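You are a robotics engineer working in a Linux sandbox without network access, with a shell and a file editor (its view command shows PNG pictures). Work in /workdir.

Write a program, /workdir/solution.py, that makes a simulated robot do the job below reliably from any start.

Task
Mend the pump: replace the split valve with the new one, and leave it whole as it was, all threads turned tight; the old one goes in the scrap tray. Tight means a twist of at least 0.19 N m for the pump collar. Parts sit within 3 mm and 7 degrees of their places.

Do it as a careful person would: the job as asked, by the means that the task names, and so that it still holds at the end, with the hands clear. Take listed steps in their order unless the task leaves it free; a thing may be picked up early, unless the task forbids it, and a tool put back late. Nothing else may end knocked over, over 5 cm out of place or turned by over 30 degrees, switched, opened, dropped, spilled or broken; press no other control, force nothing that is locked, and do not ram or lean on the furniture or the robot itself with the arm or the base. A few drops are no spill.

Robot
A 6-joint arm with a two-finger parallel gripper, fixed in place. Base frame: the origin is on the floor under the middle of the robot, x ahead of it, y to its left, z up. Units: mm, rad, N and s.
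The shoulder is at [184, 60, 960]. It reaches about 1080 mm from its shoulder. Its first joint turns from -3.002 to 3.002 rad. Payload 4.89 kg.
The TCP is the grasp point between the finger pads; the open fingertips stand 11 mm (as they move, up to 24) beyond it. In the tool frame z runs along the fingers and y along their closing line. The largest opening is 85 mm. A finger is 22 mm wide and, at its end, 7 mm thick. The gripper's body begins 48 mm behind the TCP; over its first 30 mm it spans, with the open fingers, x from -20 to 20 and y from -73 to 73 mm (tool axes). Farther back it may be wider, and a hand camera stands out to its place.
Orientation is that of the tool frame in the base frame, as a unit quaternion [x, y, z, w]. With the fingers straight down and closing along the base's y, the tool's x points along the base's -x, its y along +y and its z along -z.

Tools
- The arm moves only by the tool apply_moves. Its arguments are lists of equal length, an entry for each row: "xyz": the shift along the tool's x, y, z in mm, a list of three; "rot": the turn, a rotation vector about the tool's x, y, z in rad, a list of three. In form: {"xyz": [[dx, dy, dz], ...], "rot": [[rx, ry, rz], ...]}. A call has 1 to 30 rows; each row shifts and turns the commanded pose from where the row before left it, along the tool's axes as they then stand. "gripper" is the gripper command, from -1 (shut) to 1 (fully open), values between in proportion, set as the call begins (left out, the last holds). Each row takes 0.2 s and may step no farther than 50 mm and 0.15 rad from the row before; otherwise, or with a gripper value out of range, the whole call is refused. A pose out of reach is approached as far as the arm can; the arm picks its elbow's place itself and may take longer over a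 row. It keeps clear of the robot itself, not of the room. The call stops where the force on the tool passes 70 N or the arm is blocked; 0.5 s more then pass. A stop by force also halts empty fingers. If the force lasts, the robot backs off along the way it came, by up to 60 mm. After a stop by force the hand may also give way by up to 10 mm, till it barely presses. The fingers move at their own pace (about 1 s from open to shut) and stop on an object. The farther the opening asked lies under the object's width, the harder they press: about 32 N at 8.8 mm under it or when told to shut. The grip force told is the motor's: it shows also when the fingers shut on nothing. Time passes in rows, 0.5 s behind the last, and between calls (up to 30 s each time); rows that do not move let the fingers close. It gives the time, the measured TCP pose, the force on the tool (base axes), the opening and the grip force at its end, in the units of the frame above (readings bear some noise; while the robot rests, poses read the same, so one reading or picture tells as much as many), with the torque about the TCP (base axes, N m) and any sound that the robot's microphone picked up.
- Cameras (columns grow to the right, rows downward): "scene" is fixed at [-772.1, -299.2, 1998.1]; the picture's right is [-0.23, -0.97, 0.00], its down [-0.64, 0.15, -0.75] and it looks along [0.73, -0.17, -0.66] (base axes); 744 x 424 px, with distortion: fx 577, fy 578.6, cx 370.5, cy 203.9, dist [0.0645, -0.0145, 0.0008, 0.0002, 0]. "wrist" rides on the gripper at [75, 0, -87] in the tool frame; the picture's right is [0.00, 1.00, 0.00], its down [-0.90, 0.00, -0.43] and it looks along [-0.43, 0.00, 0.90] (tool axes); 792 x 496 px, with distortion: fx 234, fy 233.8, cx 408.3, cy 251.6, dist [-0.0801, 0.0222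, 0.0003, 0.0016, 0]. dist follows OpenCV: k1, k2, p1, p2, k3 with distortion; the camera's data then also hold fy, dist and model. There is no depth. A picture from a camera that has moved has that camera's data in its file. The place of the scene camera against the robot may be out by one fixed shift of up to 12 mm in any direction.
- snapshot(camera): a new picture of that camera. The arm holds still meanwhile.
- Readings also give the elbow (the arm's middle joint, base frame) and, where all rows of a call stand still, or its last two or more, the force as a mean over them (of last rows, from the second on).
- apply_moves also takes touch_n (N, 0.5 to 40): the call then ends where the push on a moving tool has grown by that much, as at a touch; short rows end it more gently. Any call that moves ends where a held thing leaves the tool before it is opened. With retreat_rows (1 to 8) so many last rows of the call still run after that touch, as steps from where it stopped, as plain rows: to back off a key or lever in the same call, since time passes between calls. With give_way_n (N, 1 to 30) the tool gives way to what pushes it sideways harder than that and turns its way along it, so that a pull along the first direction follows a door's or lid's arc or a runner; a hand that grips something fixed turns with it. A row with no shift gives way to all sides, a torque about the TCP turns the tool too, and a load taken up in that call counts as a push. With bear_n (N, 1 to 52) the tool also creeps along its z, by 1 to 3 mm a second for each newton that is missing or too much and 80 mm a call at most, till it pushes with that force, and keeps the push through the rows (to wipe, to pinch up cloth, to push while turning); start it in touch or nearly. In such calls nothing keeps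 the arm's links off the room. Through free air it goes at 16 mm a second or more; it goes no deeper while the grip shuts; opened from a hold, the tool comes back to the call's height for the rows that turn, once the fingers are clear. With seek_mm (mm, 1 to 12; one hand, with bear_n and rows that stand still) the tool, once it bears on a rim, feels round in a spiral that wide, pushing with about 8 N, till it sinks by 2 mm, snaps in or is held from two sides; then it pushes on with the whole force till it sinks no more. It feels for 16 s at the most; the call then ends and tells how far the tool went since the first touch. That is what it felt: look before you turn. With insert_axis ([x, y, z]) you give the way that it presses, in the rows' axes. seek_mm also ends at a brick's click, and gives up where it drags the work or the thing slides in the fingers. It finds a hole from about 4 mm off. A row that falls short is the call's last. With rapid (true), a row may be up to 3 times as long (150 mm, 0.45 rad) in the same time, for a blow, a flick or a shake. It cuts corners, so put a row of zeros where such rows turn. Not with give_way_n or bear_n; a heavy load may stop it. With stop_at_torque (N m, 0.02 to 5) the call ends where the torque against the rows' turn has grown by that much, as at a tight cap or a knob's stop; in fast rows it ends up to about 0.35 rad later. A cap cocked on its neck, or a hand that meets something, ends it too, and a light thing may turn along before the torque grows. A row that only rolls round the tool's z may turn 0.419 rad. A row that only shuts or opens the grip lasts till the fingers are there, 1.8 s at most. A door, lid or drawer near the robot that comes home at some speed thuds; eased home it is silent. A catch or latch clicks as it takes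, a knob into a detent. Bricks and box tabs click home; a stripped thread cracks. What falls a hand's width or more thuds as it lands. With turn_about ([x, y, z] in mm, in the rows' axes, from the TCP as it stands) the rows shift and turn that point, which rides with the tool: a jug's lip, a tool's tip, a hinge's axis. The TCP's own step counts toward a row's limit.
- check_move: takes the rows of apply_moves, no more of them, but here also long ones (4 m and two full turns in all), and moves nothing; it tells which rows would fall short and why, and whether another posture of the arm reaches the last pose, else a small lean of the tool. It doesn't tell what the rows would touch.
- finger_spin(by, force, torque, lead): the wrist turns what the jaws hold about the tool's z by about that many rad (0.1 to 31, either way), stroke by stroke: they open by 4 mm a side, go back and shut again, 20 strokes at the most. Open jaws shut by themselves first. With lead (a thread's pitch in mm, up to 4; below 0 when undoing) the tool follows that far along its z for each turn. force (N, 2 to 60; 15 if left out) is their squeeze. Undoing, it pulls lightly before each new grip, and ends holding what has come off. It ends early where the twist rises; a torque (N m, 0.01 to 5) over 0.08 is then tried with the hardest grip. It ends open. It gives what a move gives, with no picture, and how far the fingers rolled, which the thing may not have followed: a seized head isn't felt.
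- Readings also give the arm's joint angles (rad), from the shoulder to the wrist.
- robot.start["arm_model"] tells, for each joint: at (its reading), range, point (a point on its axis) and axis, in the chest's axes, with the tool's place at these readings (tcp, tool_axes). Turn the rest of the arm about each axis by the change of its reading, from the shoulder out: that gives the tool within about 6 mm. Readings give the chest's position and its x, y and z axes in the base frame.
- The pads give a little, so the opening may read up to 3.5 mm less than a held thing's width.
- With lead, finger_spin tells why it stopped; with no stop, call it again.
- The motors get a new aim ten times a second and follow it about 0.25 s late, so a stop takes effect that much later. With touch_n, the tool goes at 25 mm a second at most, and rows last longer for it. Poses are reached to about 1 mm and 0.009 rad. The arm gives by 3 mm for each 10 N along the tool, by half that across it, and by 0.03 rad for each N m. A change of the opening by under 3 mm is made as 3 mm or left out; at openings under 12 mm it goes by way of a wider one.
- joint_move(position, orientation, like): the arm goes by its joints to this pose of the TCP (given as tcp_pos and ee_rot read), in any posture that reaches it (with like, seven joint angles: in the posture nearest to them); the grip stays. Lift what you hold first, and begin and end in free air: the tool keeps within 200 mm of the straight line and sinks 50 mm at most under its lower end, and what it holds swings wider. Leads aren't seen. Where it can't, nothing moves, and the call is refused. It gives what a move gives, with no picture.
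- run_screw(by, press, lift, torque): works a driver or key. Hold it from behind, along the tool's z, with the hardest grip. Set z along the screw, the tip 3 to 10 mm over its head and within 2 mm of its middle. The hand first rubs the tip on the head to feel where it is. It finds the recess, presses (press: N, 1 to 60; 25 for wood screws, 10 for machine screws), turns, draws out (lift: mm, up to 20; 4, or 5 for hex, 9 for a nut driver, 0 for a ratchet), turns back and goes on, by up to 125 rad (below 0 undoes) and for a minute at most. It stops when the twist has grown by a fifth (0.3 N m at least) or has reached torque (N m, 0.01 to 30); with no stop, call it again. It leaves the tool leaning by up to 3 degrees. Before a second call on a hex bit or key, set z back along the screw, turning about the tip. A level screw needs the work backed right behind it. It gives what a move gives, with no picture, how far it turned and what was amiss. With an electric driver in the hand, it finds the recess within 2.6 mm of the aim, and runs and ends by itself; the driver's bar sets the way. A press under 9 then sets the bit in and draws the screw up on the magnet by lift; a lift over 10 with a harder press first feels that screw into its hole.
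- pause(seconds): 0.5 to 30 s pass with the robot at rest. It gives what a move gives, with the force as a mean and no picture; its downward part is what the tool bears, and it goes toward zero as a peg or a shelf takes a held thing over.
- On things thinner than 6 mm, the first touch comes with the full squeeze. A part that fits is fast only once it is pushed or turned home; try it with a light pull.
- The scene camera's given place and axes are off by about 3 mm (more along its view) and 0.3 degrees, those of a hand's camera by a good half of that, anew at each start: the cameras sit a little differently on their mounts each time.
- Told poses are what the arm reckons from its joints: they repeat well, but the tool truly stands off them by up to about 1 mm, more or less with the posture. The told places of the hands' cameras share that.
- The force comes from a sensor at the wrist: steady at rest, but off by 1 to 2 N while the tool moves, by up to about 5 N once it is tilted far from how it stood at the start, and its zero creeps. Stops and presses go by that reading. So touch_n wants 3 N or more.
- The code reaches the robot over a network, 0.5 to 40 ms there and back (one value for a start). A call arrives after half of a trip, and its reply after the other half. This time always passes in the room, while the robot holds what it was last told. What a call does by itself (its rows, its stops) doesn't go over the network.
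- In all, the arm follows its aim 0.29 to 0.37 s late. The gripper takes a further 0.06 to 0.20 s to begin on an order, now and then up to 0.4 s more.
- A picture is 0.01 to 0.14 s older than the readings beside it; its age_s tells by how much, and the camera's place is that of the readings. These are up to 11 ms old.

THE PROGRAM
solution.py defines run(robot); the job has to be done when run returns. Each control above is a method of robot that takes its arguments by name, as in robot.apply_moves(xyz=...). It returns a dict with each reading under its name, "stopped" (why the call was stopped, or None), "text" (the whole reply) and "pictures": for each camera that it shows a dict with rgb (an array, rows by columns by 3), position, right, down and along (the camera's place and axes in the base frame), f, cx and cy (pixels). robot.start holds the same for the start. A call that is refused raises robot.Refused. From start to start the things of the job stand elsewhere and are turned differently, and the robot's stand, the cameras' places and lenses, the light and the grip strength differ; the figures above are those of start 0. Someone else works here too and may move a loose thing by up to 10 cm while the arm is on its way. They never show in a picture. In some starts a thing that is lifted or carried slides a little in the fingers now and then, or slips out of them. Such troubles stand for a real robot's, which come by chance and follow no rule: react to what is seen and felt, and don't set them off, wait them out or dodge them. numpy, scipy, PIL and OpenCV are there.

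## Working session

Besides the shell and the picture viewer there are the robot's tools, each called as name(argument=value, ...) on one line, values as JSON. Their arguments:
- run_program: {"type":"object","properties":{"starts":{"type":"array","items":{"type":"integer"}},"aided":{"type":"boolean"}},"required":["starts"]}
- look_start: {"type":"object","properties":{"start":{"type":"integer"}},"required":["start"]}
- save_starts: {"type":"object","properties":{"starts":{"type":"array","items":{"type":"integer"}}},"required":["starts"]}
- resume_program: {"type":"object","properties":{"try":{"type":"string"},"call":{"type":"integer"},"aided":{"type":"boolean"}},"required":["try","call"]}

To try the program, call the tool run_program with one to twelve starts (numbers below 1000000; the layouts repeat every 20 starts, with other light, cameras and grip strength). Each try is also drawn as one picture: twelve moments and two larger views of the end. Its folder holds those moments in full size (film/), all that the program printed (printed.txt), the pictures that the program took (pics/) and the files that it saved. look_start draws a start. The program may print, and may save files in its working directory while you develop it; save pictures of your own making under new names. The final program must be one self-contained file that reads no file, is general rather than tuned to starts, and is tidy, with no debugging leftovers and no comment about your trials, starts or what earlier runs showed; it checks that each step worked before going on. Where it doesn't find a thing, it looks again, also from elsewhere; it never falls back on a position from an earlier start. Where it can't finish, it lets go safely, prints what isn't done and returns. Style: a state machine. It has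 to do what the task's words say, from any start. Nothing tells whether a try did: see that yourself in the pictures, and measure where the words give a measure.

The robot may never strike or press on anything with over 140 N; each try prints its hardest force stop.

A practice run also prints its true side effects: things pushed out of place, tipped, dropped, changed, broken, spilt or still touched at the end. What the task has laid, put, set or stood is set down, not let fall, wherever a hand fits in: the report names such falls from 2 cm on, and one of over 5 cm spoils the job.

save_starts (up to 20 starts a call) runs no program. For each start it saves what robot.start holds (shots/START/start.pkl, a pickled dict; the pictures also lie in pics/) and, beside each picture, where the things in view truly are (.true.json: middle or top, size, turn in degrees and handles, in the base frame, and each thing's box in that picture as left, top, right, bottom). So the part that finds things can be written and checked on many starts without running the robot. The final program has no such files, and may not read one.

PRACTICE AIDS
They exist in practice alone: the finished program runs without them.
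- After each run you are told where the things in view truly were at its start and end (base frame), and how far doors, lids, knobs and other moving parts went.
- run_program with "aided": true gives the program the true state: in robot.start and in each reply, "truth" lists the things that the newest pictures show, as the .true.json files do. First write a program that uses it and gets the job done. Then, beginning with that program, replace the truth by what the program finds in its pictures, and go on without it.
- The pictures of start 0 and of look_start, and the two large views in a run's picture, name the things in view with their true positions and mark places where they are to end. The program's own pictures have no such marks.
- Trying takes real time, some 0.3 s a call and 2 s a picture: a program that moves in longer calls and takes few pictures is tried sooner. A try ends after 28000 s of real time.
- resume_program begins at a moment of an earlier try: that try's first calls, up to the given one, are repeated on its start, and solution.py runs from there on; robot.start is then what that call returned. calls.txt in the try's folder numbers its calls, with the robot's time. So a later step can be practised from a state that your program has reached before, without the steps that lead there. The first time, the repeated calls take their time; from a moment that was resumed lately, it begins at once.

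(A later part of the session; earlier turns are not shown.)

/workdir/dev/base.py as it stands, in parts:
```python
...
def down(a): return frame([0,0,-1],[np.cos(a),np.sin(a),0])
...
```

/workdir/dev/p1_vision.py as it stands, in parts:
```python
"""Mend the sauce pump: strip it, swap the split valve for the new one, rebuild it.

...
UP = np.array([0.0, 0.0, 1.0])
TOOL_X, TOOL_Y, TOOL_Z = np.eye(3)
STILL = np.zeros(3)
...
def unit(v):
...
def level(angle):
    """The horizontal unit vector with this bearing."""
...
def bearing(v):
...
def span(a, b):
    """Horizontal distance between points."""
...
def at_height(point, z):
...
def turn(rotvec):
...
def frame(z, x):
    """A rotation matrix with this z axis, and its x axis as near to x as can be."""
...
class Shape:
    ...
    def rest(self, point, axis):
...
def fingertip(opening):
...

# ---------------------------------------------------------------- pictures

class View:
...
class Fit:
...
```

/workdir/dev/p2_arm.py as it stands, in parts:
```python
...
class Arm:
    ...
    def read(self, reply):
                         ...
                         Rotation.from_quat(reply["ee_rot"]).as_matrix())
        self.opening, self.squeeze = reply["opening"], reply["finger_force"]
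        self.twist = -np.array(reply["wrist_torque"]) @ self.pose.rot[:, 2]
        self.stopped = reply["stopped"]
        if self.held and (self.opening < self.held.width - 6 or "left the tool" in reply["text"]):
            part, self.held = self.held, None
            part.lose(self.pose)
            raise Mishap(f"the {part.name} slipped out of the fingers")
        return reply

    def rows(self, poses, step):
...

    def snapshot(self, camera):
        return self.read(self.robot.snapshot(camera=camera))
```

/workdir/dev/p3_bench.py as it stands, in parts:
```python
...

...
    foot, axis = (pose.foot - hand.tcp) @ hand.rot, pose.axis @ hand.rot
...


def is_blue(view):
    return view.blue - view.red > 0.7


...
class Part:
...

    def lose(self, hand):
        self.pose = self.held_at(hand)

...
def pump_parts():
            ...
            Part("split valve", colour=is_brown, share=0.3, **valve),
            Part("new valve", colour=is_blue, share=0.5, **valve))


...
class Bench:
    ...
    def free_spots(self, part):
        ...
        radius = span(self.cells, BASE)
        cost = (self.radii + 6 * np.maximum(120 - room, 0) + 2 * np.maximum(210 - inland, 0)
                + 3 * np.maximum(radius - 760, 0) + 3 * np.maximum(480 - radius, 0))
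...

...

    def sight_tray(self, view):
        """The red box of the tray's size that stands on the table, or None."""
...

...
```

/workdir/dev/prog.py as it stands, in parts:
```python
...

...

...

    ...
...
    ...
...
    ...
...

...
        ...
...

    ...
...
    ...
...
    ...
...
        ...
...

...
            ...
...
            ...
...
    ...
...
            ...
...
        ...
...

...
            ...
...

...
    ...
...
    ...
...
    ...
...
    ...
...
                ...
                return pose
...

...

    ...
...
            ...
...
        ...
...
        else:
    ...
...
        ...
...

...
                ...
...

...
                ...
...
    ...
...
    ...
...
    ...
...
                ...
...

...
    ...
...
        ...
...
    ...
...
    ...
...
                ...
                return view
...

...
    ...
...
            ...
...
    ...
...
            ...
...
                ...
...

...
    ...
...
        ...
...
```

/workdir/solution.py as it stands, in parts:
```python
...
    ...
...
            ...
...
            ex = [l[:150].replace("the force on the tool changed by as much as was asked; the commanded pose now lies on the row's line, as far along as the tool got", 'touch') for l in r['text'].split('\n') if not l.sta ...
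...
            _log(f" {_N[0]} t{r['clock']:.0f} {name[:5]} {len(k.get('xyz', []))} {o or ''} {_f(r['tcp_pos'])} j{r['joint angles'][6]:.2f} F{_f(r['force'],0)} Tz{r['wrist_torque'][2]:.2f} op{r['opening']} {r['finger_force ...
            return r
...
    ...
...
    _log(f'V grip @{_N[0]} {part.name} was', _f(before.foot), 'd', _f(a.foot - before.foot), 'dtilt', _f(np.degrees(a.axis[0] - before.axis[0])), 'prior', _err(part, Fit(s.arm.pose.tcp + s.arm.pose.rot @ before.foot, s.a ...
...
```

View /workdir/pics/a.png

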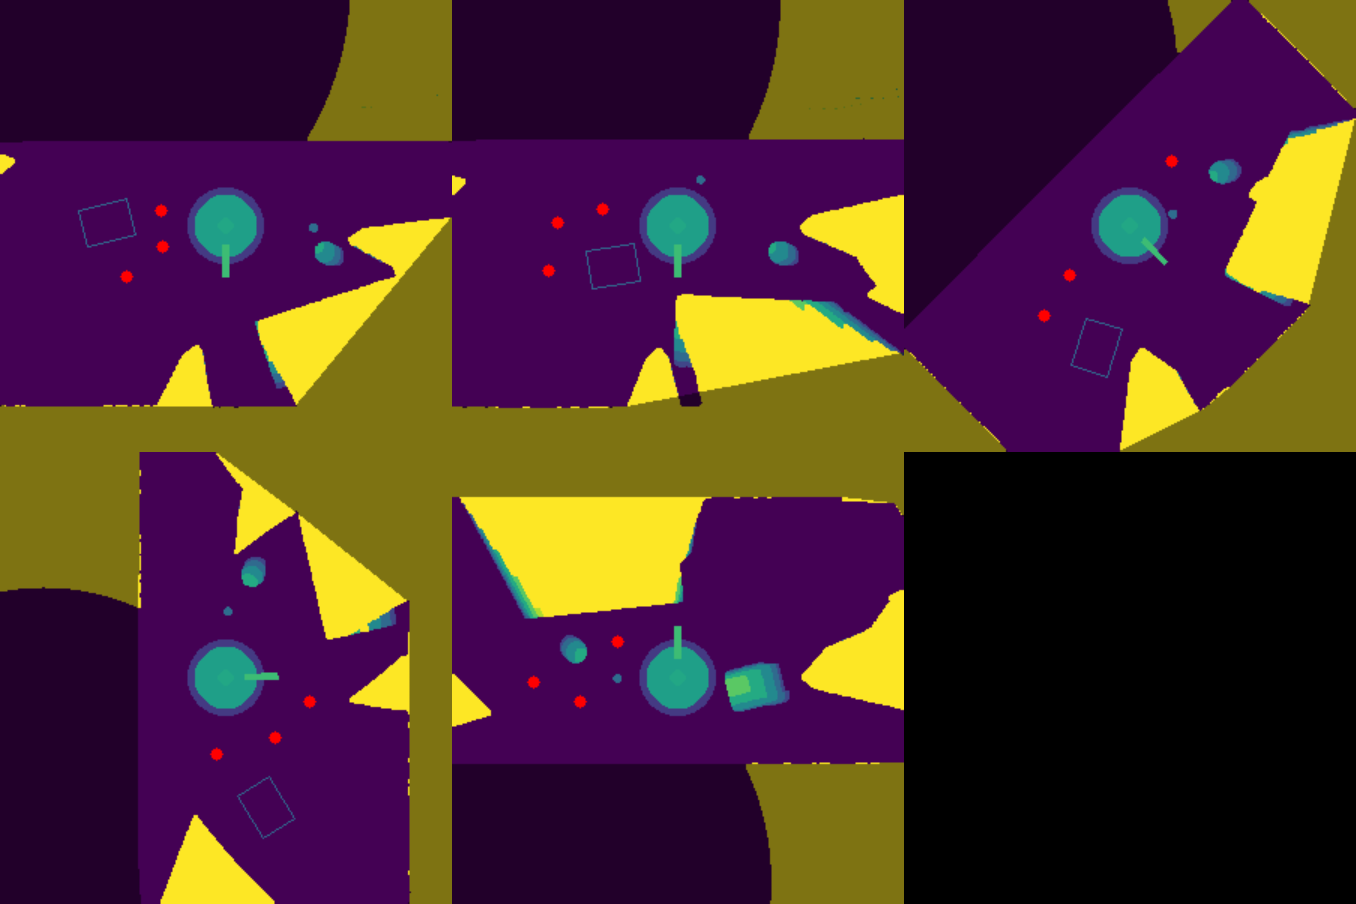

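```bash
cd /workdir/dev; python3 - <<'E'
s=open('p3_bench.py').read()
s=s.replace("5 * np.maximum(105 - room, 0)","6 * np.maximum(120 - room, 0)")
open('p3_bench.py','w').write(s)
E
cat > p4_hand.py <<'E'


# ---------------------------------------------------------------- handling parts

YAWS = np.linspace(0, 2 * np.pi, 24, endpoint=False)
PLAIN_TILTS = (0.0, -0.1, -0.2, 0.1, 0.2)
FAR_TILTS = (-0.35, -0.5, -0.65, 0.35, 0.5)
TURNING_TILTS = (-0.61, 0.61, -0.78, 0.78, -0.96, 0.96)
MAX_TILT = 1.1
HOVER = 25.0

Grasp = collections.namedtuple("Grasp", "across tilt bite")


def deepest_bite(height, tilt):
    """How far tilted fingertips may go past a point at this height over a floor."""
    return (height - 2.5 - 11 * abs(np.sin(tilt))) / np.cos(tilt)


def grasp_pose(part, grasp):
    """The hand's pose for a grasp, its closing line level and square to the part's axis."""
    foot, axis = part.pose.foot, part.pose.axis
    height, width = part.grips[attitude(axis)]
    across = grasp.across
    if attitude(axis) == LYING:
        across = unit(np.cross(UP, axis) * (np.cross(UP, axis) @ across))
    rot = frame(-UP, np.cross(across, -UP)) @ turn(grasp.tilt * TOOL_Y)
    return Pose(foot + height * axis + (grasp.bite - fingertip(width)) * rot[:, 2], rot)


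def placing_pose(in_hand, foot, axis, across):
    """The hand's pose that brings a held part to this foot and axis."""
    rot = frame(axis, across) @ frame(in_hand.axis, TOOL_Y).T
    return Pose(foot - rot @ in_hand.foot, rot)


class Planner:
    """Chooses grasps and placings for one part among the things on the table."""

    MARGINS = ((4, 40.0), (12, 1.5), (28, 0.5))    # mm of room, and the cost of lacking it

    def __init__(self, bench, part):
        self.bench, self.part = bench, part
        relief = bench.relief(but=part)
        self.reliefs = [bench.widened(relief, margin) for margin, _ in self.MARGINS]

    def cost(self, pose, in_pump=False):
        tilt = np.arccos(np.clip(-pose.rot[2, 2], -1, 1))
        if tilt > MAX_TILT or not reachable(pose):
            return np.inf
        cost = tilt + 0.2 * abs(roll_of(pose))
        if in_pump:
            return cost
        points = hand_points(pose, self.part.opening)
        depths = [self.bench.depth(relief, points) for relief in self.reliefs]
        if self.bench.pump[2] > points[:, 2].min():
            return np.inf
        return cost + sum(weight * np.clip(depth / 20, 0, 1 + depth / 200)
                          for depth, (_, weight) in zip(depths, self.MARGINS) if depth > 0)

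    def grasps(self, tilts, turning=False):
        """The possible grasps at these tilts, as (cost, grasp), the cheapest first."""
        part, axis = self.part, self.part.pose.axis
        way = attitude(axis)
        height = part.grips[way][0]
        over_floor = part.shape.rest(STILL, axis)[2] + height * axis[2]
        lines = [level(yaw) for yaw in YAWS] if way != LYING else \
            [sign * unit(np.cross(UP, axis)) for sign in (1, -1)]
        options = []
        for across, tilt in itertools.product(lines, tilts):
            bite = min(part.bite if way == UPRIGHT else 12, deepest_bite(over_floor, tilt))
            if turning and way == LYING:
                bite = min(bite, deepest_bite(height, np.pi / 2 - abs(tilt)))
            grasp = Grasp(across, tilt, bite)
            if bite > 0:
                options.append((self.cost(grasp_pose(part, grasp), part.seated), grasp))
        return sorted((o for o in options if np.isfinite(o[0])), key=lambda o: o[0])

    def placing(self, in_hand, point, way, in_pump=False):
        """The cheapest (cost, axis, closing line) to rest the held part on a point."""
        options = []
        for across in map(level, YAWS):
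            for axis in self.part.resting_axes(way, across):
                pose = placing_pose(in_hand, self.part.shape.rest(point, axis), axis, across)
                endwise = abs(axis @ level(bearing(point - BASE)))
                options.append((self.cost(pose, in_pump) + 2 * endwise, axis, across))
        return min(options, key=lambda option: option[0])

    def parking(self, in_hand, way):
        """The cheapest (cost, spot) at which to rest the held part on the table."""
        spots = itertools.islice(self.bench.free_spots(self.part), 4)
        return min(((self.placing(in_hand, spot, way)[0] + 0.6 * rank, spot)
                    for rank, spot in enumerate(spots)),
                   key=lambda option: option[0], default=(np.inf, None))

    def rearrangement(self):
        """The (grasp, attitude) of a move that leaves the part better placed for a plain grasp."""
        way = attitude(self.part.pose.axis)
        moves = [(PLAIN_TILTS + FAR_TILTS, way, 6.0)]
        if way != UPRIGHT:
            moves.append((TURNING_TILTS, UPRIGHT if way == LYING else LYING, 0.0))
        options = []
        for tilts, then, penalty in moves:
            for cost, grasp in self.grasps(tilts, turning=then != way)[:12 if way == LYING else 4]:
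                in_hand = in_frame(grasp_pose(self.part, grasp), self.part.pose)
                options.append((cost + penalty + self.parking(in_hand, then)[0], grasp, then))
        cost, grasp, then = min(options, key=lambda o: o[0], default=(np.inf, None, None))
        if not np.isfinite(cost):
            raise Mishap(f"the {self.part.name} is out of reach")
        return grasp, then


class Handler:
    """Looks for parts, picks them up, carries them and sets them down."""

    def __init__(self, robot):
        self.arm = Arm(robot)
        self.bench = None
        self.camera_shift = STILL

    def look(self):
        return View(self.arm.snapshot("wrist"), shift=self.camera_shift)

    def look_from(self, point, height, roll=0.0):
        self.travel(viewpoint(at_height(point, self.bench.pump[2] + height), roll))
        return self.look()

    def look_around(self, point):
        """Views from over a point, and then from all round it."""
        yield self.look_from(point, 170)
        outwards = bearing(point - BASE)
        for distance, angle in itertools.product((130, 300), (np.pi, 1.6, -1.6, 0.0)):
            place = point + distance * level(outwards + angle)
            if self.bench.under(self.bench.distance(self.bench.top), place) > 40:
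                yield self.look_from(place, 260)

    def travel(self, goal, opening=None):
        """Goes up, across and down to a pose, over everything on the way."""
        arm, start = self.arm, self.arm.pose
        z = max(start.tcp[2], goal.tcp[2])
        if self.bench:
            relief = self.bench.widened(self.bench.relief(), 12)
            for pose in sweep(start, goal, 0.0, 12):
                points = hand_points(pose, max(arm.opening, opening or 0))
                if arm.held:
                    points = np.vstack([points, *arm.held.solids(arm.held.held_at(pose))])
                z = max(z, self.bench.depth(relief, points) + 12)
        path = sweep(start, goal, z, CARRY_STEP if arm.held else TRAVEL_STEP)
        if z > start.tcp[2] + 2:
            arm.move(path[0])
        if opening:
            arm.open_to(opening)
        arm.move(*path)
        if np.linalg.norm(goal.tcp - arm.pose.tcp) > 2:
            arm.move(goal)

    def locate(self, part):
        """Finds the part near its last place, or else farther afield."""
        near = part.middle if part.pose else self.bench.pump
        for number, view in enumerate(self.look_around(near)):
            found = part.known and self.bench.confirm(view, part, 8)
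            found = found or self.bench.search(view, part, near, 180 if number == 0 else 500)
            if found:
                part.pose, part.known = found, True
                part.seated = span(part.middle, self.bench.pump) < 6
                return
        part.known = False
        raise Mishap(f"the {part.name} is not in sight")

    def recheck(self, part, reach):
        """Looks again at a part that is about to be gripped or has just been let go."""
        found = self.bench.confirm(self.look(), part, reach)
        if not found:
            part.known = part.seated = False
            raise Mishap(f"the {part.name} is not where it was")
        part.pose = found

    def pick(self, part, grasp):
        arm = self.arm
        pose = grasp_pose(part, grasp)
        top = max(solid[:, 2].max() for solid in part.solids())
        lowest = hand_points(pose, part.opening)[:, 2].min()
        self.travel(raised(pose, top + HOVER - lowest), part.opening)
        if not part.seated:
            self.recheck(part, 6)
            pose = grasp_pose(part, grasp)
        arm.settle(Pose(at_height(pose.tcp, arm.pose.tcp[2]), pose.rot))
        if arm.feel(pose, step=5, force=6):
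            part.known = part.seated
            raise Mishap(f"something is in the way of the {part.name}")
        if not part.seated:
            self.recheck(part, 4)
            pose = grasp_pose(part, grasp)
        arm.settle(pose)
        arm.shut()
        self.take_hold(part)

    def take_hold(self, part):
        """Checks that the shut fingers have the part, and lifts it off what it stands on."""
        part.width = part.grips[attitude(part.pose.axis)][1]
        if not self.arm.holds(part.width):
            part.known = part.seated = False
            raise Mishap(f"the fingers missed the {part.name}")
        lift = max(self.bench.pump[2] + part.entry - part.pose.foot[2], 0) if part.seated else 0
        part.in_hand = in_frame(self.arm.pose, part.pose)
        part.known = part.seated = False
        self.arm.held = part
        if self.arm.follow([raised(self.arm.pose, lift + 12)], 10):
            raise Mishap(f"the {part.name} is stuck")

    def fetch(self, part):
        """Ends with the part upright in the hand, gripped from above."""
        for _ in range(5):
            if not part.seated:
                self.locate(part)
            planner = Planner(self.bench, part)
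            plain = planner.grasps(PLAIN_TILTS) if attitude(part.pose.axis) == UPRIGHT else []
            if plain:
                self.pick(part, plain[0][1])
                return
            grasp, then = planner.rearrangement()
            self.pick(part, grasp)
            self.park(part, then)
        raise Mishap(f"the {part.name} cannot be gripped from above")

    def check_grip(self, part, view):
        """Measures how the part sits in the fingers now."""
        hand, shape = self.arm.pose, part.shape
        expected = part.held_at(hand)

        def cost(feet, axes):
            shifts = feet - expected.foot
            ends = np.stack([shifts, shifts + (axes - expected.axis) * shape.height])
            return 0.05 * np.log1p((ends ** 2).sum(axis=(0, 2)))

        x, y, z = hand.rot.T
        freedoms = np.array([np.r_[x, STILL], np.r_[z, STILL], np.r_[STILL, y * 2 / shape.height]])
        found = fit(view, shape, expected, freedoms, 7, cost=cost)
        if found.support > 0.5:
            part.in_hand = in_frame(hand, found)

    def bring(self, part, point, way, hover, in_pump=False):
        """Carries the part to hover over a point; returns the pose that rests it there."""
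        cost, axis, across = Planner(self.bench, part).placing(part.in_hand, point, way, in_pump)
        if not np.isfinite(cost):
            raise Mishap(f"the {part.name} cannot be brought to its place")
        foot = part.shape.rest(point, axis)
        self.travel(raised(placing_pose(part.in_hand, foot, axis, across), hover))
        view = self.look()
        self.check_grip(part, view)
        pose = placing_pose(part.in_hand, foot, axis, across)
        self.arm.move(raised(pose, hover))
        self.arm.settle(raised(pose, hover))
        return pose, view

    def set_down(self, part, pose):
        """Lowers the part from over a pose until it touches, and lets go of it there."""
        arm = self.arm
        if not arm.feel(raised(pose, -15)) or arm.pose.tcp[2] > pose.tcp[2] + 12:
            raise Mishap(f"the {part.name} did not come to rest where it should")
        self.let_go(part, raised(arm.pose, pose.tcp[2] - arm.pose.tcp[2]))

    def let_go(self, part, pose):
        part.pose, part.known = part.held_at(pose), True
        self.arm.open_to(part.opening)
        top = max(solid[:, 2].max() for solid in part.solids())
        lowest = hand_points(self.arm.pose, part.opening)[:, 2].min()
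        self.arm.follow([raised(self.arm.pose, top + HOVER - lowest)], 15)

    def park(self, part, way=UPRIGHT):
        """Sets the held part down on a free spot of the table."""
        _, spot = Planner(self.bench, part).parking(part.in_hand, way)
        if spot is None:
            raise Mishap(f"there is no room for the {part.name}")
        pose, _ = self.bring(part, spot, way, HOVER)
        self.set_down(part, pose)
        self.recheck(part, 8)

    def insert(self, part, height):
        """Lowers the held part into the pump until its foot is at this height over the table."""
        arm = self.arm
        pose, _ = self.bring(part, self.bench.pump + height * UP, UPRIGHT,
                             part.entry - height + 8, in_pump=True)
        for _ in range(3):
            arm.feel(raised(pose, -12), step=3)
            if arm.pose.tcp[2] < pose.tcp[2] + 4:
                return pose
            arm.stand(5, bear_n=8, seek_mm=4, insert_axis=(-UP @ arm.pose.rot).tolist())
            pose = Pose(at_height(arm.pose.tcp, pose.tcp[2]), pose.rot)
        raise Mishap(f"the {part.name} does not go home")

    def clear_hand(self):
        """Sets down whatever is held, opens the fingers and rises clear."""
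        arm = self.arm
        if arm.held:
            self.park(arm.held, attitude(arm.held.held_at(arm.pose).axis))
        if arm.squeeze > 2:
            arm.open_to(arm.opening + 13)
        if self.bench:
            self.travel(viewpoint(at_height(arm.pose.tcp, max(arm.pose.tcp[2], self.bench.pump[2] + 170)),
                                  roll_of(arm.pose)))
E
cat > p5_job.py <<'E'


# ---------------------------------------------------------------- the job

class State(enum.Enum):
    FIND_PUMP = "find the pump"
    MEASURE_PUMP = "measure the pump"
    SURVEY = "find the scrap tray and the new valve"
    PLUNGER_OUT = "take the plunger out"
    COLLAR_OFF = "unscrew the collar"
    BARREL_OFF = "lift the barrel off"
    SCRAP_VALVE = "put the split valve in the scrap tray"
    VALVE_IN = "fit the new valve"
    BARREL_ON = "put the barrel back"
    COLLAR_ON = "put the collar back"
    TIGHTEN = "tighten the collar"
    PLUNGER_IN = "put the plunger back"
    CHECK = "check the finished work"
    DONE = "done"


MAX_MISHAPS = 7             # in any one state
PITCH = 2.0
LOOSE_COLLAR = 94.5         # its foot over the table while it rests on the thread
PALM_ON_BARREL = 113.0      # the TCP over the table when the palm meets the barrel's top
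COLLAR_GRIP = 116.0
TIGHT, TIGHT_ENOUGH = 0.36, 0.25    # N m


class Job(Handler):
    """The state machine. Each state's method does its step, checks it and names the next."""

    def __init__(self, robot):
        super().__init__(robot)
        self.parts = pump_parts()
        self.plunger, self.collar, self.barrel, self.old_valve, self.new_valve = self.parts
        self.views = []
        self.sightings = []
        self.felt_height = None

    def run(self):
        state, mishaps = State.FIND_PUMP, collections.Counter()
        troubled = False
        while state is not State.DONE and mishaps[state] <= MAX_MISHAPS:
            try:
                if troubled:
                    self.clear_hand()
                troubled = False
                state = getattr(self, state.name.lower())()
            except (Mishap, self.arm.robot.Refused) as mishap:
                print(f"Trying to {state.value}: {mishap}.")
                mishaps[state] += 1
                troubled = True
        if state is State.DONE:
            print("The pump is mended and the split valve is in the scrap tray.")
        else:
            self.give_up(state)

    def give_up(self, state):
        try:
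            self.clear_hand()
        except (Mishap, self.arm.robot.Refused) as mishap:
            print(f"While letting go: {mishap}.")
        steps = list(State)
        print("Not done:", "; ".join(step.value for step in steps[steps.index(state):-1]) + ".")

    def find_pump(self):
        scene = View(self.arm.snapshot("scene"), "scene")
        table = max(scene.blobs(scene.table), key=cv2.contourArea, default=None)
        aim = self.arm.pose.tcp if table is None else scene.on_plane(centroid(table), WORKTOP)[0]
        for radius, swing in itertools.product((560, 680), (0.0, 0.4, -0.4, 0.8, -0.8)):
            place = BASE + radius * level(bearing(aim - BASE) + swing)
            self.travel(viewpoint(at_height(place, WORKTOP + 380), lean=0.2))
            self.views.append(self.look())
            found = sight_pump(self.views[-1])
            if found and found.score > 1.1:
                self.bench = Bench(found.foot, self.parts)
                return State.MEASURE_PUMP
        raise Mishap("the pump is not in sight")

    def measure_pump(self):
        """Views the pump from over its knob at several rolls, which also places the camera."""
        for clearance, roll in ((75, 0.0), (42, 2.1), (42, -2.1), (42, 0.0)):
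            self.travel_high(viewpoint(self.bench.pump + (PUMP.height + clearance) * UP, roll))
            view = View(self.arm.snapshot("wrist"))
            found = fit_pump(view, self.bench.pump - view.rot @ self.camera_shift, 8)
            self.views.append(view)
            if found.score > 1.0:
                self.sightings.append((view, found.foot))
                self.place_pump()
        if len(self.sightings) < 3:
            raise Mishap("the pump cannot be made out")
        self.bench.spout = self.bench.sight_spout([view for view, _ in self.sightings])
        return State.SURVEY

    def travel_high(self, goal):
        """Crosses over to a pose that is higher than anything on the table."""
        self.arm.move(*sweep(self.arm.pose, goal, max(goal.tcp[2], self.arm.pose.tcp[2]), TRAVEL_STEP))
        self.arm.move(goal)

    def place_pump(self):
        """Solves for the pump's foot and the camera's shift on its mount, by least squares."""
        rows, values = [np.hstack([np.zeros((3, 3)), np.eye(3) / 3])], [STILL]
        for view, foot in self.sightings:
            ray = unit(foot + PUMP.height * UP - view.eye)
            weight = np.eye(3) / 0.3 - np.outer(ray, ray) * (1 / 0.3 - 1 / 2.0)
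            rows.append(weight @ np.hstack([np.eye(3), -view.rot]))
            values.append(weight @ foot)
        if self.felt_height:
            rows.append([np.r_[UP, STILL] / 0.1])
            values.append([self.felt_height / 0.1])
        solution = np.linalg.lstsq(np.vstack(rows), np.concatenate(values), rcond=None)[0]
        rise = solution[2] - self.bench.pump[2]
        self.bench.pump, self.camera_shift = solution[:3], solution[3:]
        for part in self.bench.loose():
            part.pose.foot = part.pose.foot + rise * UP
        for part in self.parts[:4]:
            if part.seated or part.pose is None:
                self.mark_seated(part, part.seat)

    def mark_seated(self, part, height):
        part.pose = Fit(self.bench.pump + height * UP, UP)
        part.known = part.seated = True

    def survey(self):
        bench, valve = self.bench, self.new_valve
        for view in self.views:
            bench.carve(view)
        for number, view in enumerate(itertools.chain(self.views[::-1], self.look_round_pump())):
            bench.carve(view)
            bench.tray = bench.tray or bench.sight_tray(view)
            found = None if valve.known else bench.search(view, valve, bench.pump, 500)
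            if found and found.score > 1.2:
                valve.pose, valve.known = found, True
            if bench.tray and valve.known:
                for earlier in self.views:
                    bench.carve(earlier)
                return State.PLUNGER_OUT
        raise Mishap("the scrap tray or the new valve is not in sight")

    def look_round_pump(self):
        """Views from beside the pump and from before it."""
        front = self.bench.spout + np.pi
        for distance, angle in itertools.product((200, 340), (1.2, -1.2, 0.0)):
            self.travel_high(viewpoint(self.bench.pump + distance * level(front + angle) + 320 * UP))
            self.views.append(self.look())
            yield self.views[-1]

    def plunger_out(self):
        self.fetch(self.plunger)
        self.park(self.plunger)
        return State.COLLAR_OFF

    def collar_off(self):
        if not self.collar.seated:
            self.locate(self.collar)
        if self.collar.seated:
            self.unscrew()
        else:
            self.fetch(self.collar)
        self.park(self.collar)
        return State.BARREL_OFF

    def reach_collar(self):
        """Lowers the open fingers round the collar, feeling the pump's height with the palm."""
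        arm, pump = self.arm, self.bench.pump
        self.travel(viewpoint(pump + 195 * UP), self.collar.opening)
        arm.settle(viewpoint(pump + 195 * UP))
        if arm.feel(viewpoint(pump + (PALM_ON_BARREL + 12) * UP), step=5, force=6):
            raise Mishap("something is in the way of the collar")
        touched = arm.feel(viewpoint(pump + (PALM_ON_BARREL - 10) * UP), step=2)
        if not touched:
            raise Mishap("the barrel is not under the palm")
        self.felt_height = arm.pose.tcp[2] - PALM_ON_BARREL
        self.place_pump()
        arm.settle(viewpoint(self.bench.pump + COLLAR_GRIP * UP))

    def unscrew(self):
        """Ends with the collar in the hand, clear of the barrel."""
        self.reach_collar()
        start = self.arm.pose.tcp[2]
        self.arm.spin(by=-28, lead=-PITCH)
        if not self.arm.holds(self.collar.grips[UPRIGHT][1]):
            self.arm.shut()
        self.mark_seated(self.collar, self.collar.seat + self.arm.pose.tcp[2] - start)
        self.take_hold(self.collar)

    def barrel_off(self):
        self.fetch(self.barrel)
        self.park(self.barrel)
        return State.SCRAP_VALVE

    def find_tray(self):
        for view in self.look_around(self.bench.tray.middle):
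            tray = self.bench.sight_tray(view)
            if tray:
                self.bench.tray = tray
                return view
        raise Mishap("the scrap tray is not in sight")

    def valve_is_scrapped(self):
        """Whether the split valve shows inside the tray."""
        view, valve = self.find_tray(), self.old_valve
        found = (self.bench.confirm(view, valve, 8)
                 or self.bench.search(view, valve, self.bench.tray.middle, 80))
        if found:
            valve.pose = found
        valve.known = bool(found)
        return valve.known and self.bench.under(self.bench.footprint(self.bench.tray.corners), valve.middle)

    def scrap_valve(self):
        valve = self.old_valve
        if valve.seated or not self.valve_is_scrapped():
            self.fetch(valve)
            self.find_tray()
            floor = at_height(self.bench.tray.middle, self.bench.pump[2] + TRAY_FLOOR)
            pose, view = self.bring(valve, floor, UPRIGHT, 12)
            around = view.project(floor + 24 * np.array([level(yaw) for yaw in YAWS]))
            if view.sample(is_red(view), around).sum() < 0.8 * view.sample(view.clear, around).sum():
                raise Mishap("the scrap tray is not where it was")
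            self.set_down(valve, pose)
            if not self.valve_is_scrapped():
                raise Mishap("the split valve is not in the scrap tray")
        return State.VALVE_IN

    def install(self, part):
        """Fetches a part, seats it in the pump, and looks whether it has stayed there."""
        self.fetch(part)
        self.let_go(part, self.insert(part, part.seat))
        self.mark_seated(part, part.seat)
        self.recheck(part, 2)

    def valve_in(self):
        self.install(self.new_valve)
        return State.BARREL_ON

    def barrel_on(self):
        self.install(self.barrel)
        return State.COLLAR_ON

    def collar_on(self):
        self.fetch(self.collar)
        self.insert(self.collar, LOOSE_COLLAR)
        self.arm.stand(5, bear_n=5)
        self.arm.held = None
        self.mark_seated(self.collar, LOOSE_COLLAR)
        return State.TIGHTEN

    def tighten(self):
        arm, collar = self.arm, self.collar
        if not arm.holds(collar.grips[UPRIGHT][1]):
            self.reach_collar()
        for _ in range(3):
            arm.spin(by=24, lead=PITCH, torque=TIGHT)
            if self.collar_twist() >= TIGHT_ENOUGH:
                self.mark_seated(collar, collar.seat)
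                self.travel(viewpoint(self.bench.pump + 195 * UP), collar.opening)
                self.recheck(collar, 2)
                return State.PLUNGER_IN
        raise Mishap("the collar does not come tight")

    def collar_twist(self):
        """Grips the collar anew and measures the twist that it withstands."""
        arm, grip = self.arm, self.bench.pump + COLLAR_GRIP * UP
        arm.open_to(self.collar.opening)
        arm.move(*sweep(arm.pose, viewpoint(grip), grip[2], TRAVEL_STEP))
        arm.settle(viewpoint(grip))
        unloaded = arm.twist
        arm.shut()
        arm.follow([viewpoint(grip, roll) for roll in np.linspace(0.02, 0.5, 25)], 5, stop_at_torque=0.3)
        twist = arm.twist - unloaded
        arm.open_to(self.collar.opening)
        return twist

    def plunger_in(self):
        self.install(self.plunger)
        return State.CHECK

    def check(self):
        if not self.valve_is_scrapped():
            return State.SCRAP_VALVE
        view = self.look_from(self.bench.pump, PUMP.height + 75)
        found = fit_pump(view, self.bench.pump, 4)
        if found.score < 1.0 or np.linalg.norm(found.foot - self.bench.pump) > 8:
            raise Mishap("the pump does not look whole")
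        return State.DONE


def run(robot):
    Job(robot).run()
E
python3 - <<'E'
s=open('/workdir/dev/p3_bench.py').read()
a=s.index("    def grasp(self, hand, pose):");b=s.index("    def lose(self, hand):")
s=s[:a]+s[b:]
s=s.replace('''def is_blue(view):''','''def in_frame(hand, pose):
    """A part's pose in the tool frame, once the fingers have centred it."""
    foot, axis = (pose.foot - hand.tcp) @ hand.rot, pose.axis @ hand.rot
    return Fit(foot * [1, 0, 1], unit(axis * [1, 0, 1]))


def is_blue(view):''')
open('/workdir/dev/p3_bench.py','w').write(s)
E
cat > harness.py <<'E'


# ======== development harness ========
import pickle as _pk, time as _tm, traceback as _tb
_LOG = open('log.txt', 'w'); _REC = []; _TRUTH = {}; _N = [0]; _JOB = []
_NAMES = {'plunger': 'pump plunger', 'collar': 'pump collar', 'barrel': 'pump barrel', 'split valve': 'split valve', 'new valve': 'new valve'}
def _f(v, d=1): return '(' + ' '.join(f'{x:.{d}f}' for x in np.ravel(v)) + ')'
def _log(*a): print(*a, file=_LOG, flush=True)
class _Robot:
    def __init__(s, r):
        s.r = r; s.start = r.start; s.Refused = r.Refused
    def __getattr__(s, name):
        def call(**k):
            r = getattr(s.r, name)(**k); _N[0] += 1
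            if name == 'snapshot':
                _TRUTH.clear(); _TRUTH.update({t['name']: t for t in r.get('truth', [])})
            lite = {a: b for a, b in r.items() if a != 'pictures'}
            lite['pictures'] = {c: {a: b for a, b in p.items() if a != 'rgb'} for c, p in r.get('pictures', {}).items()}
            _REC.append((_N[0], name, k, lite))
            skip = ('clock', 'tcp_pos', 'ee_rot', 'force:', 'wrist_torque', 'opening', 'finger_force', 'joint angles', 'elbow', 'chest', 'joints allow', 'truth', 'pictures', 'mean')
            ex = [l[:150].replace("the force on the tool changed by as much as was asked; the commanded pose now lies on the row's line, as far along as the tool got", 'touch') for l in r['text'].split('\n') if not l.startswith(skip)]
            o = {a: (round(b, 2) if isinstance(b, float) else b) for a, b in k.items() if a not in ('xyz', 'rot', 'insert_axis')}
            _log(f" {_N[0]} t{r['clock']:.0f} {name[:5]} {len(k.get('xyz', []))} {o or ''} {_f(r['tcp_pos'])} j{r['joint angles'][6]:.2f} F{_f(r['force'],0)} Tz{r['wrist_torque'][2]:.2f} op{r['opening']} {r['finger_force']}", *ex)
            return r
        return call
def _err(part, f):
    t = _TRUTH.get(_NAMES[part.name])
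    if not t or f is None: return ''
    h = 33 if part.name == 'plunger' else part.shape.height / 2
    return f"err{_f(f.foot + f.axis * h - np.array(t['centre']))} truetilt {t.get('tilt')}"
def _fit(f): return 'None' if f is None else f'{_f(f.foot)} ax{_f(f.axis,2)} sc{f.score:.2f} su{f.support:.2f}'
def _wrap(cls, name, after):
    old = getattr(cls, name)
    def new(self, *a, **k):
        t = _tm.process_time(); r = old(self, *a, **k); after(self, r, _tm.process_time() - t, *a, **k); return r
    setattr(cls, name, new)
_LAST = []
_wrap(Part, 'matches', lambda s, r, t, v, f: _LAST.append((f, s.coloured(v, f), r)))
def _show(tag):
    def after(s, r, t, view, part, *a):
        best = max(_LAST, key=lambda e: (e[0] is r, e[0].score), default=(None, 0, 0)); _LAST.clear()
        _log(f'V {tag} @{_N[0]} {part.name}', 'OK' if r else 'NO', _fit(best[0]), f'col{best[1]:.2f}', _err(part, best[0]), f'{t:.1f}s')
    return after
_wrap(Bench, 'confirm', _show('confirm')); _wrap(Bench, 'search', _show('search'))
_wrap(Bench, 'sight_tray', lambda s, r, t, v: _log('V tray', r and _f(r.middle), _TRUTH.get('spump scrap', {}).get('top')))
_wrap(Job, 'place_pump', lambda s, r, t: _log('V pump', _f(s.bench.pump), 'shift', _f(s.camera_shift), 'last', _f(s.sightings[-1][1]), _TRUTH.get('pump barrel', {}).get('centre')))
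_wrap(Job, 'collar_twist', lambda s, r, t: _log('V twist', round(r, 3)))
_wrap(Planner, 'rearrangement', lambda s, r, t: _log('V rearrange', r, f'{t:.1f}s'))
_cg = Handler.check_grip
def _check_grip(s, part, view):
    before = part.in_hand; _cg(s, part, view); a = part.in_hand
    _log(f'V grip @{_N[0]} {part.name} was', _f(before.foot), 'd', _f(a.foot - before.foot), 'dtilt', _f(np.degrees(a.axis[0] - before.axis[0])), 'prior', _err(part, Fit(s.arm.pose.tcp + s.arm.pose.rot @ before.foot, s.arm.pose.rot @ before.axis)), 'now', _err(part, part.held_at(s.arm.pose)))
    _REC.append((_N[0], 'grip', part.name, (before.foot, before.axis, s.camera_shift)))
Handler.check_grip = _check_grip
_lk = Handler.look
def _look(s):
    v = _lk(s)
    if s.bench: _REC.append((_N[0], 'state', dict(shift=s.camera_shift, pump=s.bench.pump, spout=s.bench.spout, tray=s.bench.tray and tuple(s.bench.tray)), {p.name: (p.known, p.seated, p.pose and (p.pose.foot, p.pose.axis)) for p in s.parts}))
    return v
Handler.look = _look
for _s in list(State)[:-1]:
    def _mk(s, old):
        def new(self):
            _log('S', s.name)
            try: return old(self)
            except Mishap as m:
                _log('M', s.name, f'@{_N[0]}', m); raise
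        return new
    setattr(Job, _s.name.lower(), _mk(_s, getattr(Job, _s.name.lower())))
def run(robot):
    job = Job(_Robot(robot)); _JOB.append(job)
    try: job.run()
    except Exception:
        _tb.print_exc(file=_LOG); print(_tb.format_exc()[-700:])
    print('calls', _N[0], 'clock', _REC and [r for r in _REC if r[1] not in ('state', 'grip')][-1][3]['clock'])
    _pk.dump(_REC, open('rec.pkl', 'wb'))
    if job.bench: np.savez_compressed('map.npz', filled=job.bench.filled, top=job.bench.top, clutter=job.bench.clutter)
E
cat > build.sh <<'E'
#!/bin/bash
cd /workdir/dev
cat p1_vision.py p2_arm.py p3_bench.py p4_hand.py p5_job.py > prog.py
cat prog.py "$@" > ../solution.py
python3 -m py_compile ../solution.py && wc -l prog.py
python3 -m pyflakes prog.py 2>/dev/null
E
chmod +x build.sh; ./build.sh harness.py
```

```text
1388 prog.py
```

run_program(starts=[0,13], aided=true)

```text
start 0: the program crashed; ended at 0 s after 1 calls; force stops 0; side effects: none; picture: runs/012_start0/film.png
truly, at the start (base frame, mm): new valve middle [757.0, -648.0, 757.0], turned -104.0 degrees; pump barrel middle [520.0, -645.0, 869.0], turned 180.0 degrees; pump plunger middle [520.0, -645.0, 904.0], turned 180.0 degrees; pump collar middle [520.0, -645.0, 838.0], turned 180.0 degrees; plunger top middle [520.0, -645.0, 939.0], turned 180.0 degrees; spump scrap top [203.0, -638.0, 744.0], turned -164.0 degrees
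truly, at the end (base frame, mm): new valve middle [757.0, -648.0, 757.0], turned -104.0 degrees; pump barrel middle [520.0, -645.0, 869.0], turned 180.0 degrees; pump plunger middle [520.0, -645.0, 904.0], turned 180.0 degrees; pump collar middle [520.0, -645.0, 838.0], turned 180.0 degrees; plunger top middle [520.0, -645.0, 939.0], turned 180.0 degrees; spump scrap top [203.0, -638.0, 744.0], turned -164.0 degrees
solution.py", line 1453, in new
    try: return old(self)
                ~~~^^^^^^
  File "solution.py", line 1166, in find_pump
    scene = View(self.arm.snapshot("scene"), "scene")
                 ~~~~~~~~~~~~~~~~~^^^^^^^^^
  File "solution.py", line 515, in snapshot
    return self.read(self.robot.snapshot(camera=camera))
                     ~~~~~~~~~~~~~~~~~~~^^^^^^^^^^^^^^^
  File "solution.py", line 1411, in call
    _log(f" {_N[0]} t{r['clock']:.0f} {name[:5]} {len(k.get('xyz', []))} {o or ''} {_f(r['tcp_pos'])} j{r['joint angles'][6]:.2f} F{_f(r['force'],0)} Tz{r['wrist_torque'][2]:.2f} op{r['opening']} {r['finger_force']}", *ex)
                      ~^^^^^^^^^
KeyError: 'clock'

Traceback (most recent call last):
  File "solution.py", line 1463, in run
    print('calls', _N[0], 'clock', _REC and [r for r in _REC if r[1] not in ('state', 'grip')][-1][3]['clock'])
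                                            ~~~~~~~~~~~~~~~~~~~~~~~~~~~~~~~~~~~~~~~~~~~~~~~~~~~~~~~~~^^^^^^^^^
KeyError: 'clock'

start 13: the program crashed; ended at 0 s after 1 calls; force stops 0; side effects: none; picture: runs/012_start13/film.png
truly, at the start (base frame, mm): new valve middle [749.0, -550.0, 757.0], turned 120.0 degrees; pump barrel middle [620.0, -645.0, 869.0], turned 180.0 degrees; pump plunger middle [620.0, -645.0, 904.0], turned 180.0 degrees; pump collar middle [620.0, -645.0, 838.0], turned 180.0 degrees; plunger top middle [620.0, -645.0, 939.0], turned 180.0 degrees; spump scrap top [359.0, -739.0, 744.0], turned -172.0 degrees
truly, at the end (base frame, mm): new valve middle [749.0, -550.0, 757.0], turned 120.0 degrees; pump barrel middle [620.0, -645.0, 869.0], turned 180.0 degrees; pump plunger middle [620.0, -645.0, 904.0], turned 180.0 degrees; pump collar middle [620.0, -645.0, 838.0], turned 180.0 degrees; plunger top middle [620.0, -645.0, 939.0], turned 180.0 degrees; spump scrap top [359.0, -739.0, 744.0], turned -172.0 degrees
solution.py", line 1453, in new
    try: return old(self)
                ~~~^^^^^^
  File "solution.py", line 1166, in find_pump
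    scene = View(self.arm.snapshot("scene"), "scene")
                 ~~~~~~~~~~~~~~~~~^^^^^^^^^
  File "solution.py", line 515, in snapshot
    return self.read(self.robot.snapshot(camera=camera))
                     ~~~~~~~~~~~~~~~~~~~^^^^^^^^^^^^^^^
  File "solution.py", line 1411, in call
    _log(f" {_N[0]} t{r['clock']:.0f} {name[:5]} {len(k.get('xyz', []))} {o or ''} {_f(r['tcp_pos'])} j{r['joint angles'][6]:.2f} F{_f(r['force'],0)} Tz{r['wrist_torque'][2]:.2f} op{r['opening']} {r['finger_force']}", *ex)
                      ~^^^^^^^^^
KeyError: 'clock'

Traceback (most recent call last):
  File "solution.py", line 1463, in run
    print('calls', _N[0], 'clock', _REC and [r for r in _REC if r[1] not in ('state', 'grip')][-1][3]['clock'])
                                            ~~~~~~~~~~~~~~~~~~~~~~~~~~~~~~~~~~~~~~~~~~~~~~~~~~~~~~~~~^^^^^^^^^
KeyError: 'clock'
```

```bash
cd /workdir/dev; wc -l p?_*.py; python3 - <<'E'
s=open('p2_arm.py').read()
s=s.replace('''        return self.read(self.robot.snapshot(camera=camera))
''','''        return {**self.readings, **self.robot.snapshot(camera=camera)}
''').replace('''        self.stopped = reply["stopped"]
''','''        self.readings, self.stopped = reply, reply["stopped"]
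''').replace('''            raise Mishap(f"the {part.name} slipped out of the fingers")
        return reply
''','''            raise Mishap(f"the {part.name} slipped out of the fingers")
''')
open('p2_arm.py','w').write(s)
s=open('harness.py').read()
s=s.replace("""            lite = {a: b""","""                if _N[0] == 1: _log('keys', list(r), r['text'][:300])
                _PREV.update(r); r0, r = r, dict(_PREV)
            else: _PREV.update(r); r0 = r
            lite = {a: b""").replace("_JOB = []","_JOB = []; _PREV = {}").replace("s.r = r; s.start","_PREV.update(r.start); s.r = r; s.start").replace("""*ex)
            return r""","""*ex)
            return r0""").replace("""            _log(f" {_N[0]} t""","""            if name != 'snapshot': _log(f" {_N[0]} t""")
open('harness.py','w').write(s)
E
./build.sh harness.py
```

```text
  349 p1_vision.py
  166 p2_arm.py
  282 p3_bench.py
  301 p4_hand.py
  290 p5_job.py
 1388 total
1387 prog.py
```

run_program(starts=[0,13], aided=true)

```text
start 0: the program ran to its end; ended at 357 s after 157 calls; force stops 2, the hardest at 85 N; side effects: none; picture: runs/013_start0/film.png
truly, at the start (base frame, mm): new valve middle [757.0, -648.0, 757.0], turned -104.0 degrees; pump barrel middle [520.0, -645.0, 869.0], turned 180.0 degrees; pump plunger middle [520.0, -645.0, 904.0], turned 180.0 degrees; pump collar middle [520.0, -645.0, 838.0], turned 180.0 degrees; plunger top middle [520.0, -645.0, 939.0], turned 180.0 degrees; spump scrap top [203.0, -638.0, 744.0], turned -164.0 degrees
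truly, at the end (base frame, mm): new valve middle [757.0, -648.0, 757.0], turned -104.0 degrees; pump barrel middle [520.0, -644.0, 869.0], turned 168.0 degrees; pump plunger middle [336.0, -770.0, 773.0], turned 165.0 degrees; pump collar middle [520.0, -645.0, 842.0], turned -40.0 degrees; plunger top middle [336.0, -770.0, 808.0], turned 165.0 degrees; spump scrap top [203.0, -638.0, 744.0], turned -164.0 degrees; plunger rest middle [790.0, -715.0, 754.0], turned 180.0 degrees; scrap tray middle [203.0, -638.0, 755.0], turned -164.0 degrees; sauce pump leaflet middle [827.0, -926.0, 873.0], turned -162.0 degrees
Trying to unscrew the collar: the collar is stuck.
Trying to unscrew the collar: the collar slipped out of the fingers.
Trying to unscrew the collar: the collar is not where it was.
Trying to unscrew the collar: the collar is not where it was.
Trying to unscrew the collar: the collar is not where it was.
Trying to unscrew the collar: the collar is not where it was.
Trying to unscrew the collar: the collar is not where it was.
Trying to unscrew the collar: the collar is not where it was.
Not done: unscrew the collar; lift the barrel off; put the split valve in the scrap tray; fit the new valve; put the barrel back; put the collar back; tighten the collar; put the plunger back; check the finished work.
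calls 157 clock 357.2

start 13: the program ran to its end; ended at 367 s after 171 calls; force stops 0; side effects: none; picture: runs/013_start13/film.png
truly, at the start (base frame, mm): new valve middle [749.0, -550.0, 757.0], turned 120.0 degrees; pump barrel middle [620.0, -645.0, 869.0], turned 180.0 degrees; pump plunger middle [620.0, -645.0, 904.0], turned 180.0 degrees; pump collar middle [620.0, -645.0, 838.0], turned 180.0 degrees; plunger top middle [620.0, -645.0, 939.0], turned 180.0 degrees; spump scrap top [359.0, -739.0, 744.0], turned -172.0 degrees
truly, at the end (base frame, mm): new valve middle [749.0, -550.0, 757.0], turned 120.0 degrees; pump barrel middle [619.0, -645.0, 869.0], turned 33.0 degrees; pump plunger middle [411.0, -565.0, 773.0], turned 166.0 degrees; pump collar middle [620.0, -645.0, 841.0], turned 151.0 degrees; plunger top middle [411.0, -565.0, 808.0], turned 166.0 degrees; spump scrap top [359.0, -739.0, 744.0], turned -172.0 degrees; plunger rest middle [890.0, -715.0, 754.0], turned 180.0 degrees; scrap tray middle [359.0, -739.0, 755.0], turned -172.0 degrees; sauce pump leaflet middle [892.0, -897.0, 873.0], turned -175.0 degrees
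Trying to unscrew the collar: the collar slipped out of the fingers.
Trying to unscrew the collar: the arm was stopped: stopped in row 4: the held thing left the tool; the commanded pose is now the measured one.
Trying to unscrew the collar: the arm was stopped: stopped in row 4: the held thing left the tool; the commanded pose is now the measured one.
Trying to unscrew the collar: the collar is not in sight.
Trying to unscrew the collar: the collar is not where it was.
Trying to unscrew the collar: the collar is not where it was.
Trying to unscrew the collar: the collar is not where it was.
Trying to unscrew the collar: the collar is not where it was.
Not done: unscrew the collar; lift the barrel off; put the split valve in the scrap tray; fit the new valve; put the barrel back; put the collar back; tighten the collar; put the plunger back; check the finished work.
calls 171 clock 367.4
```

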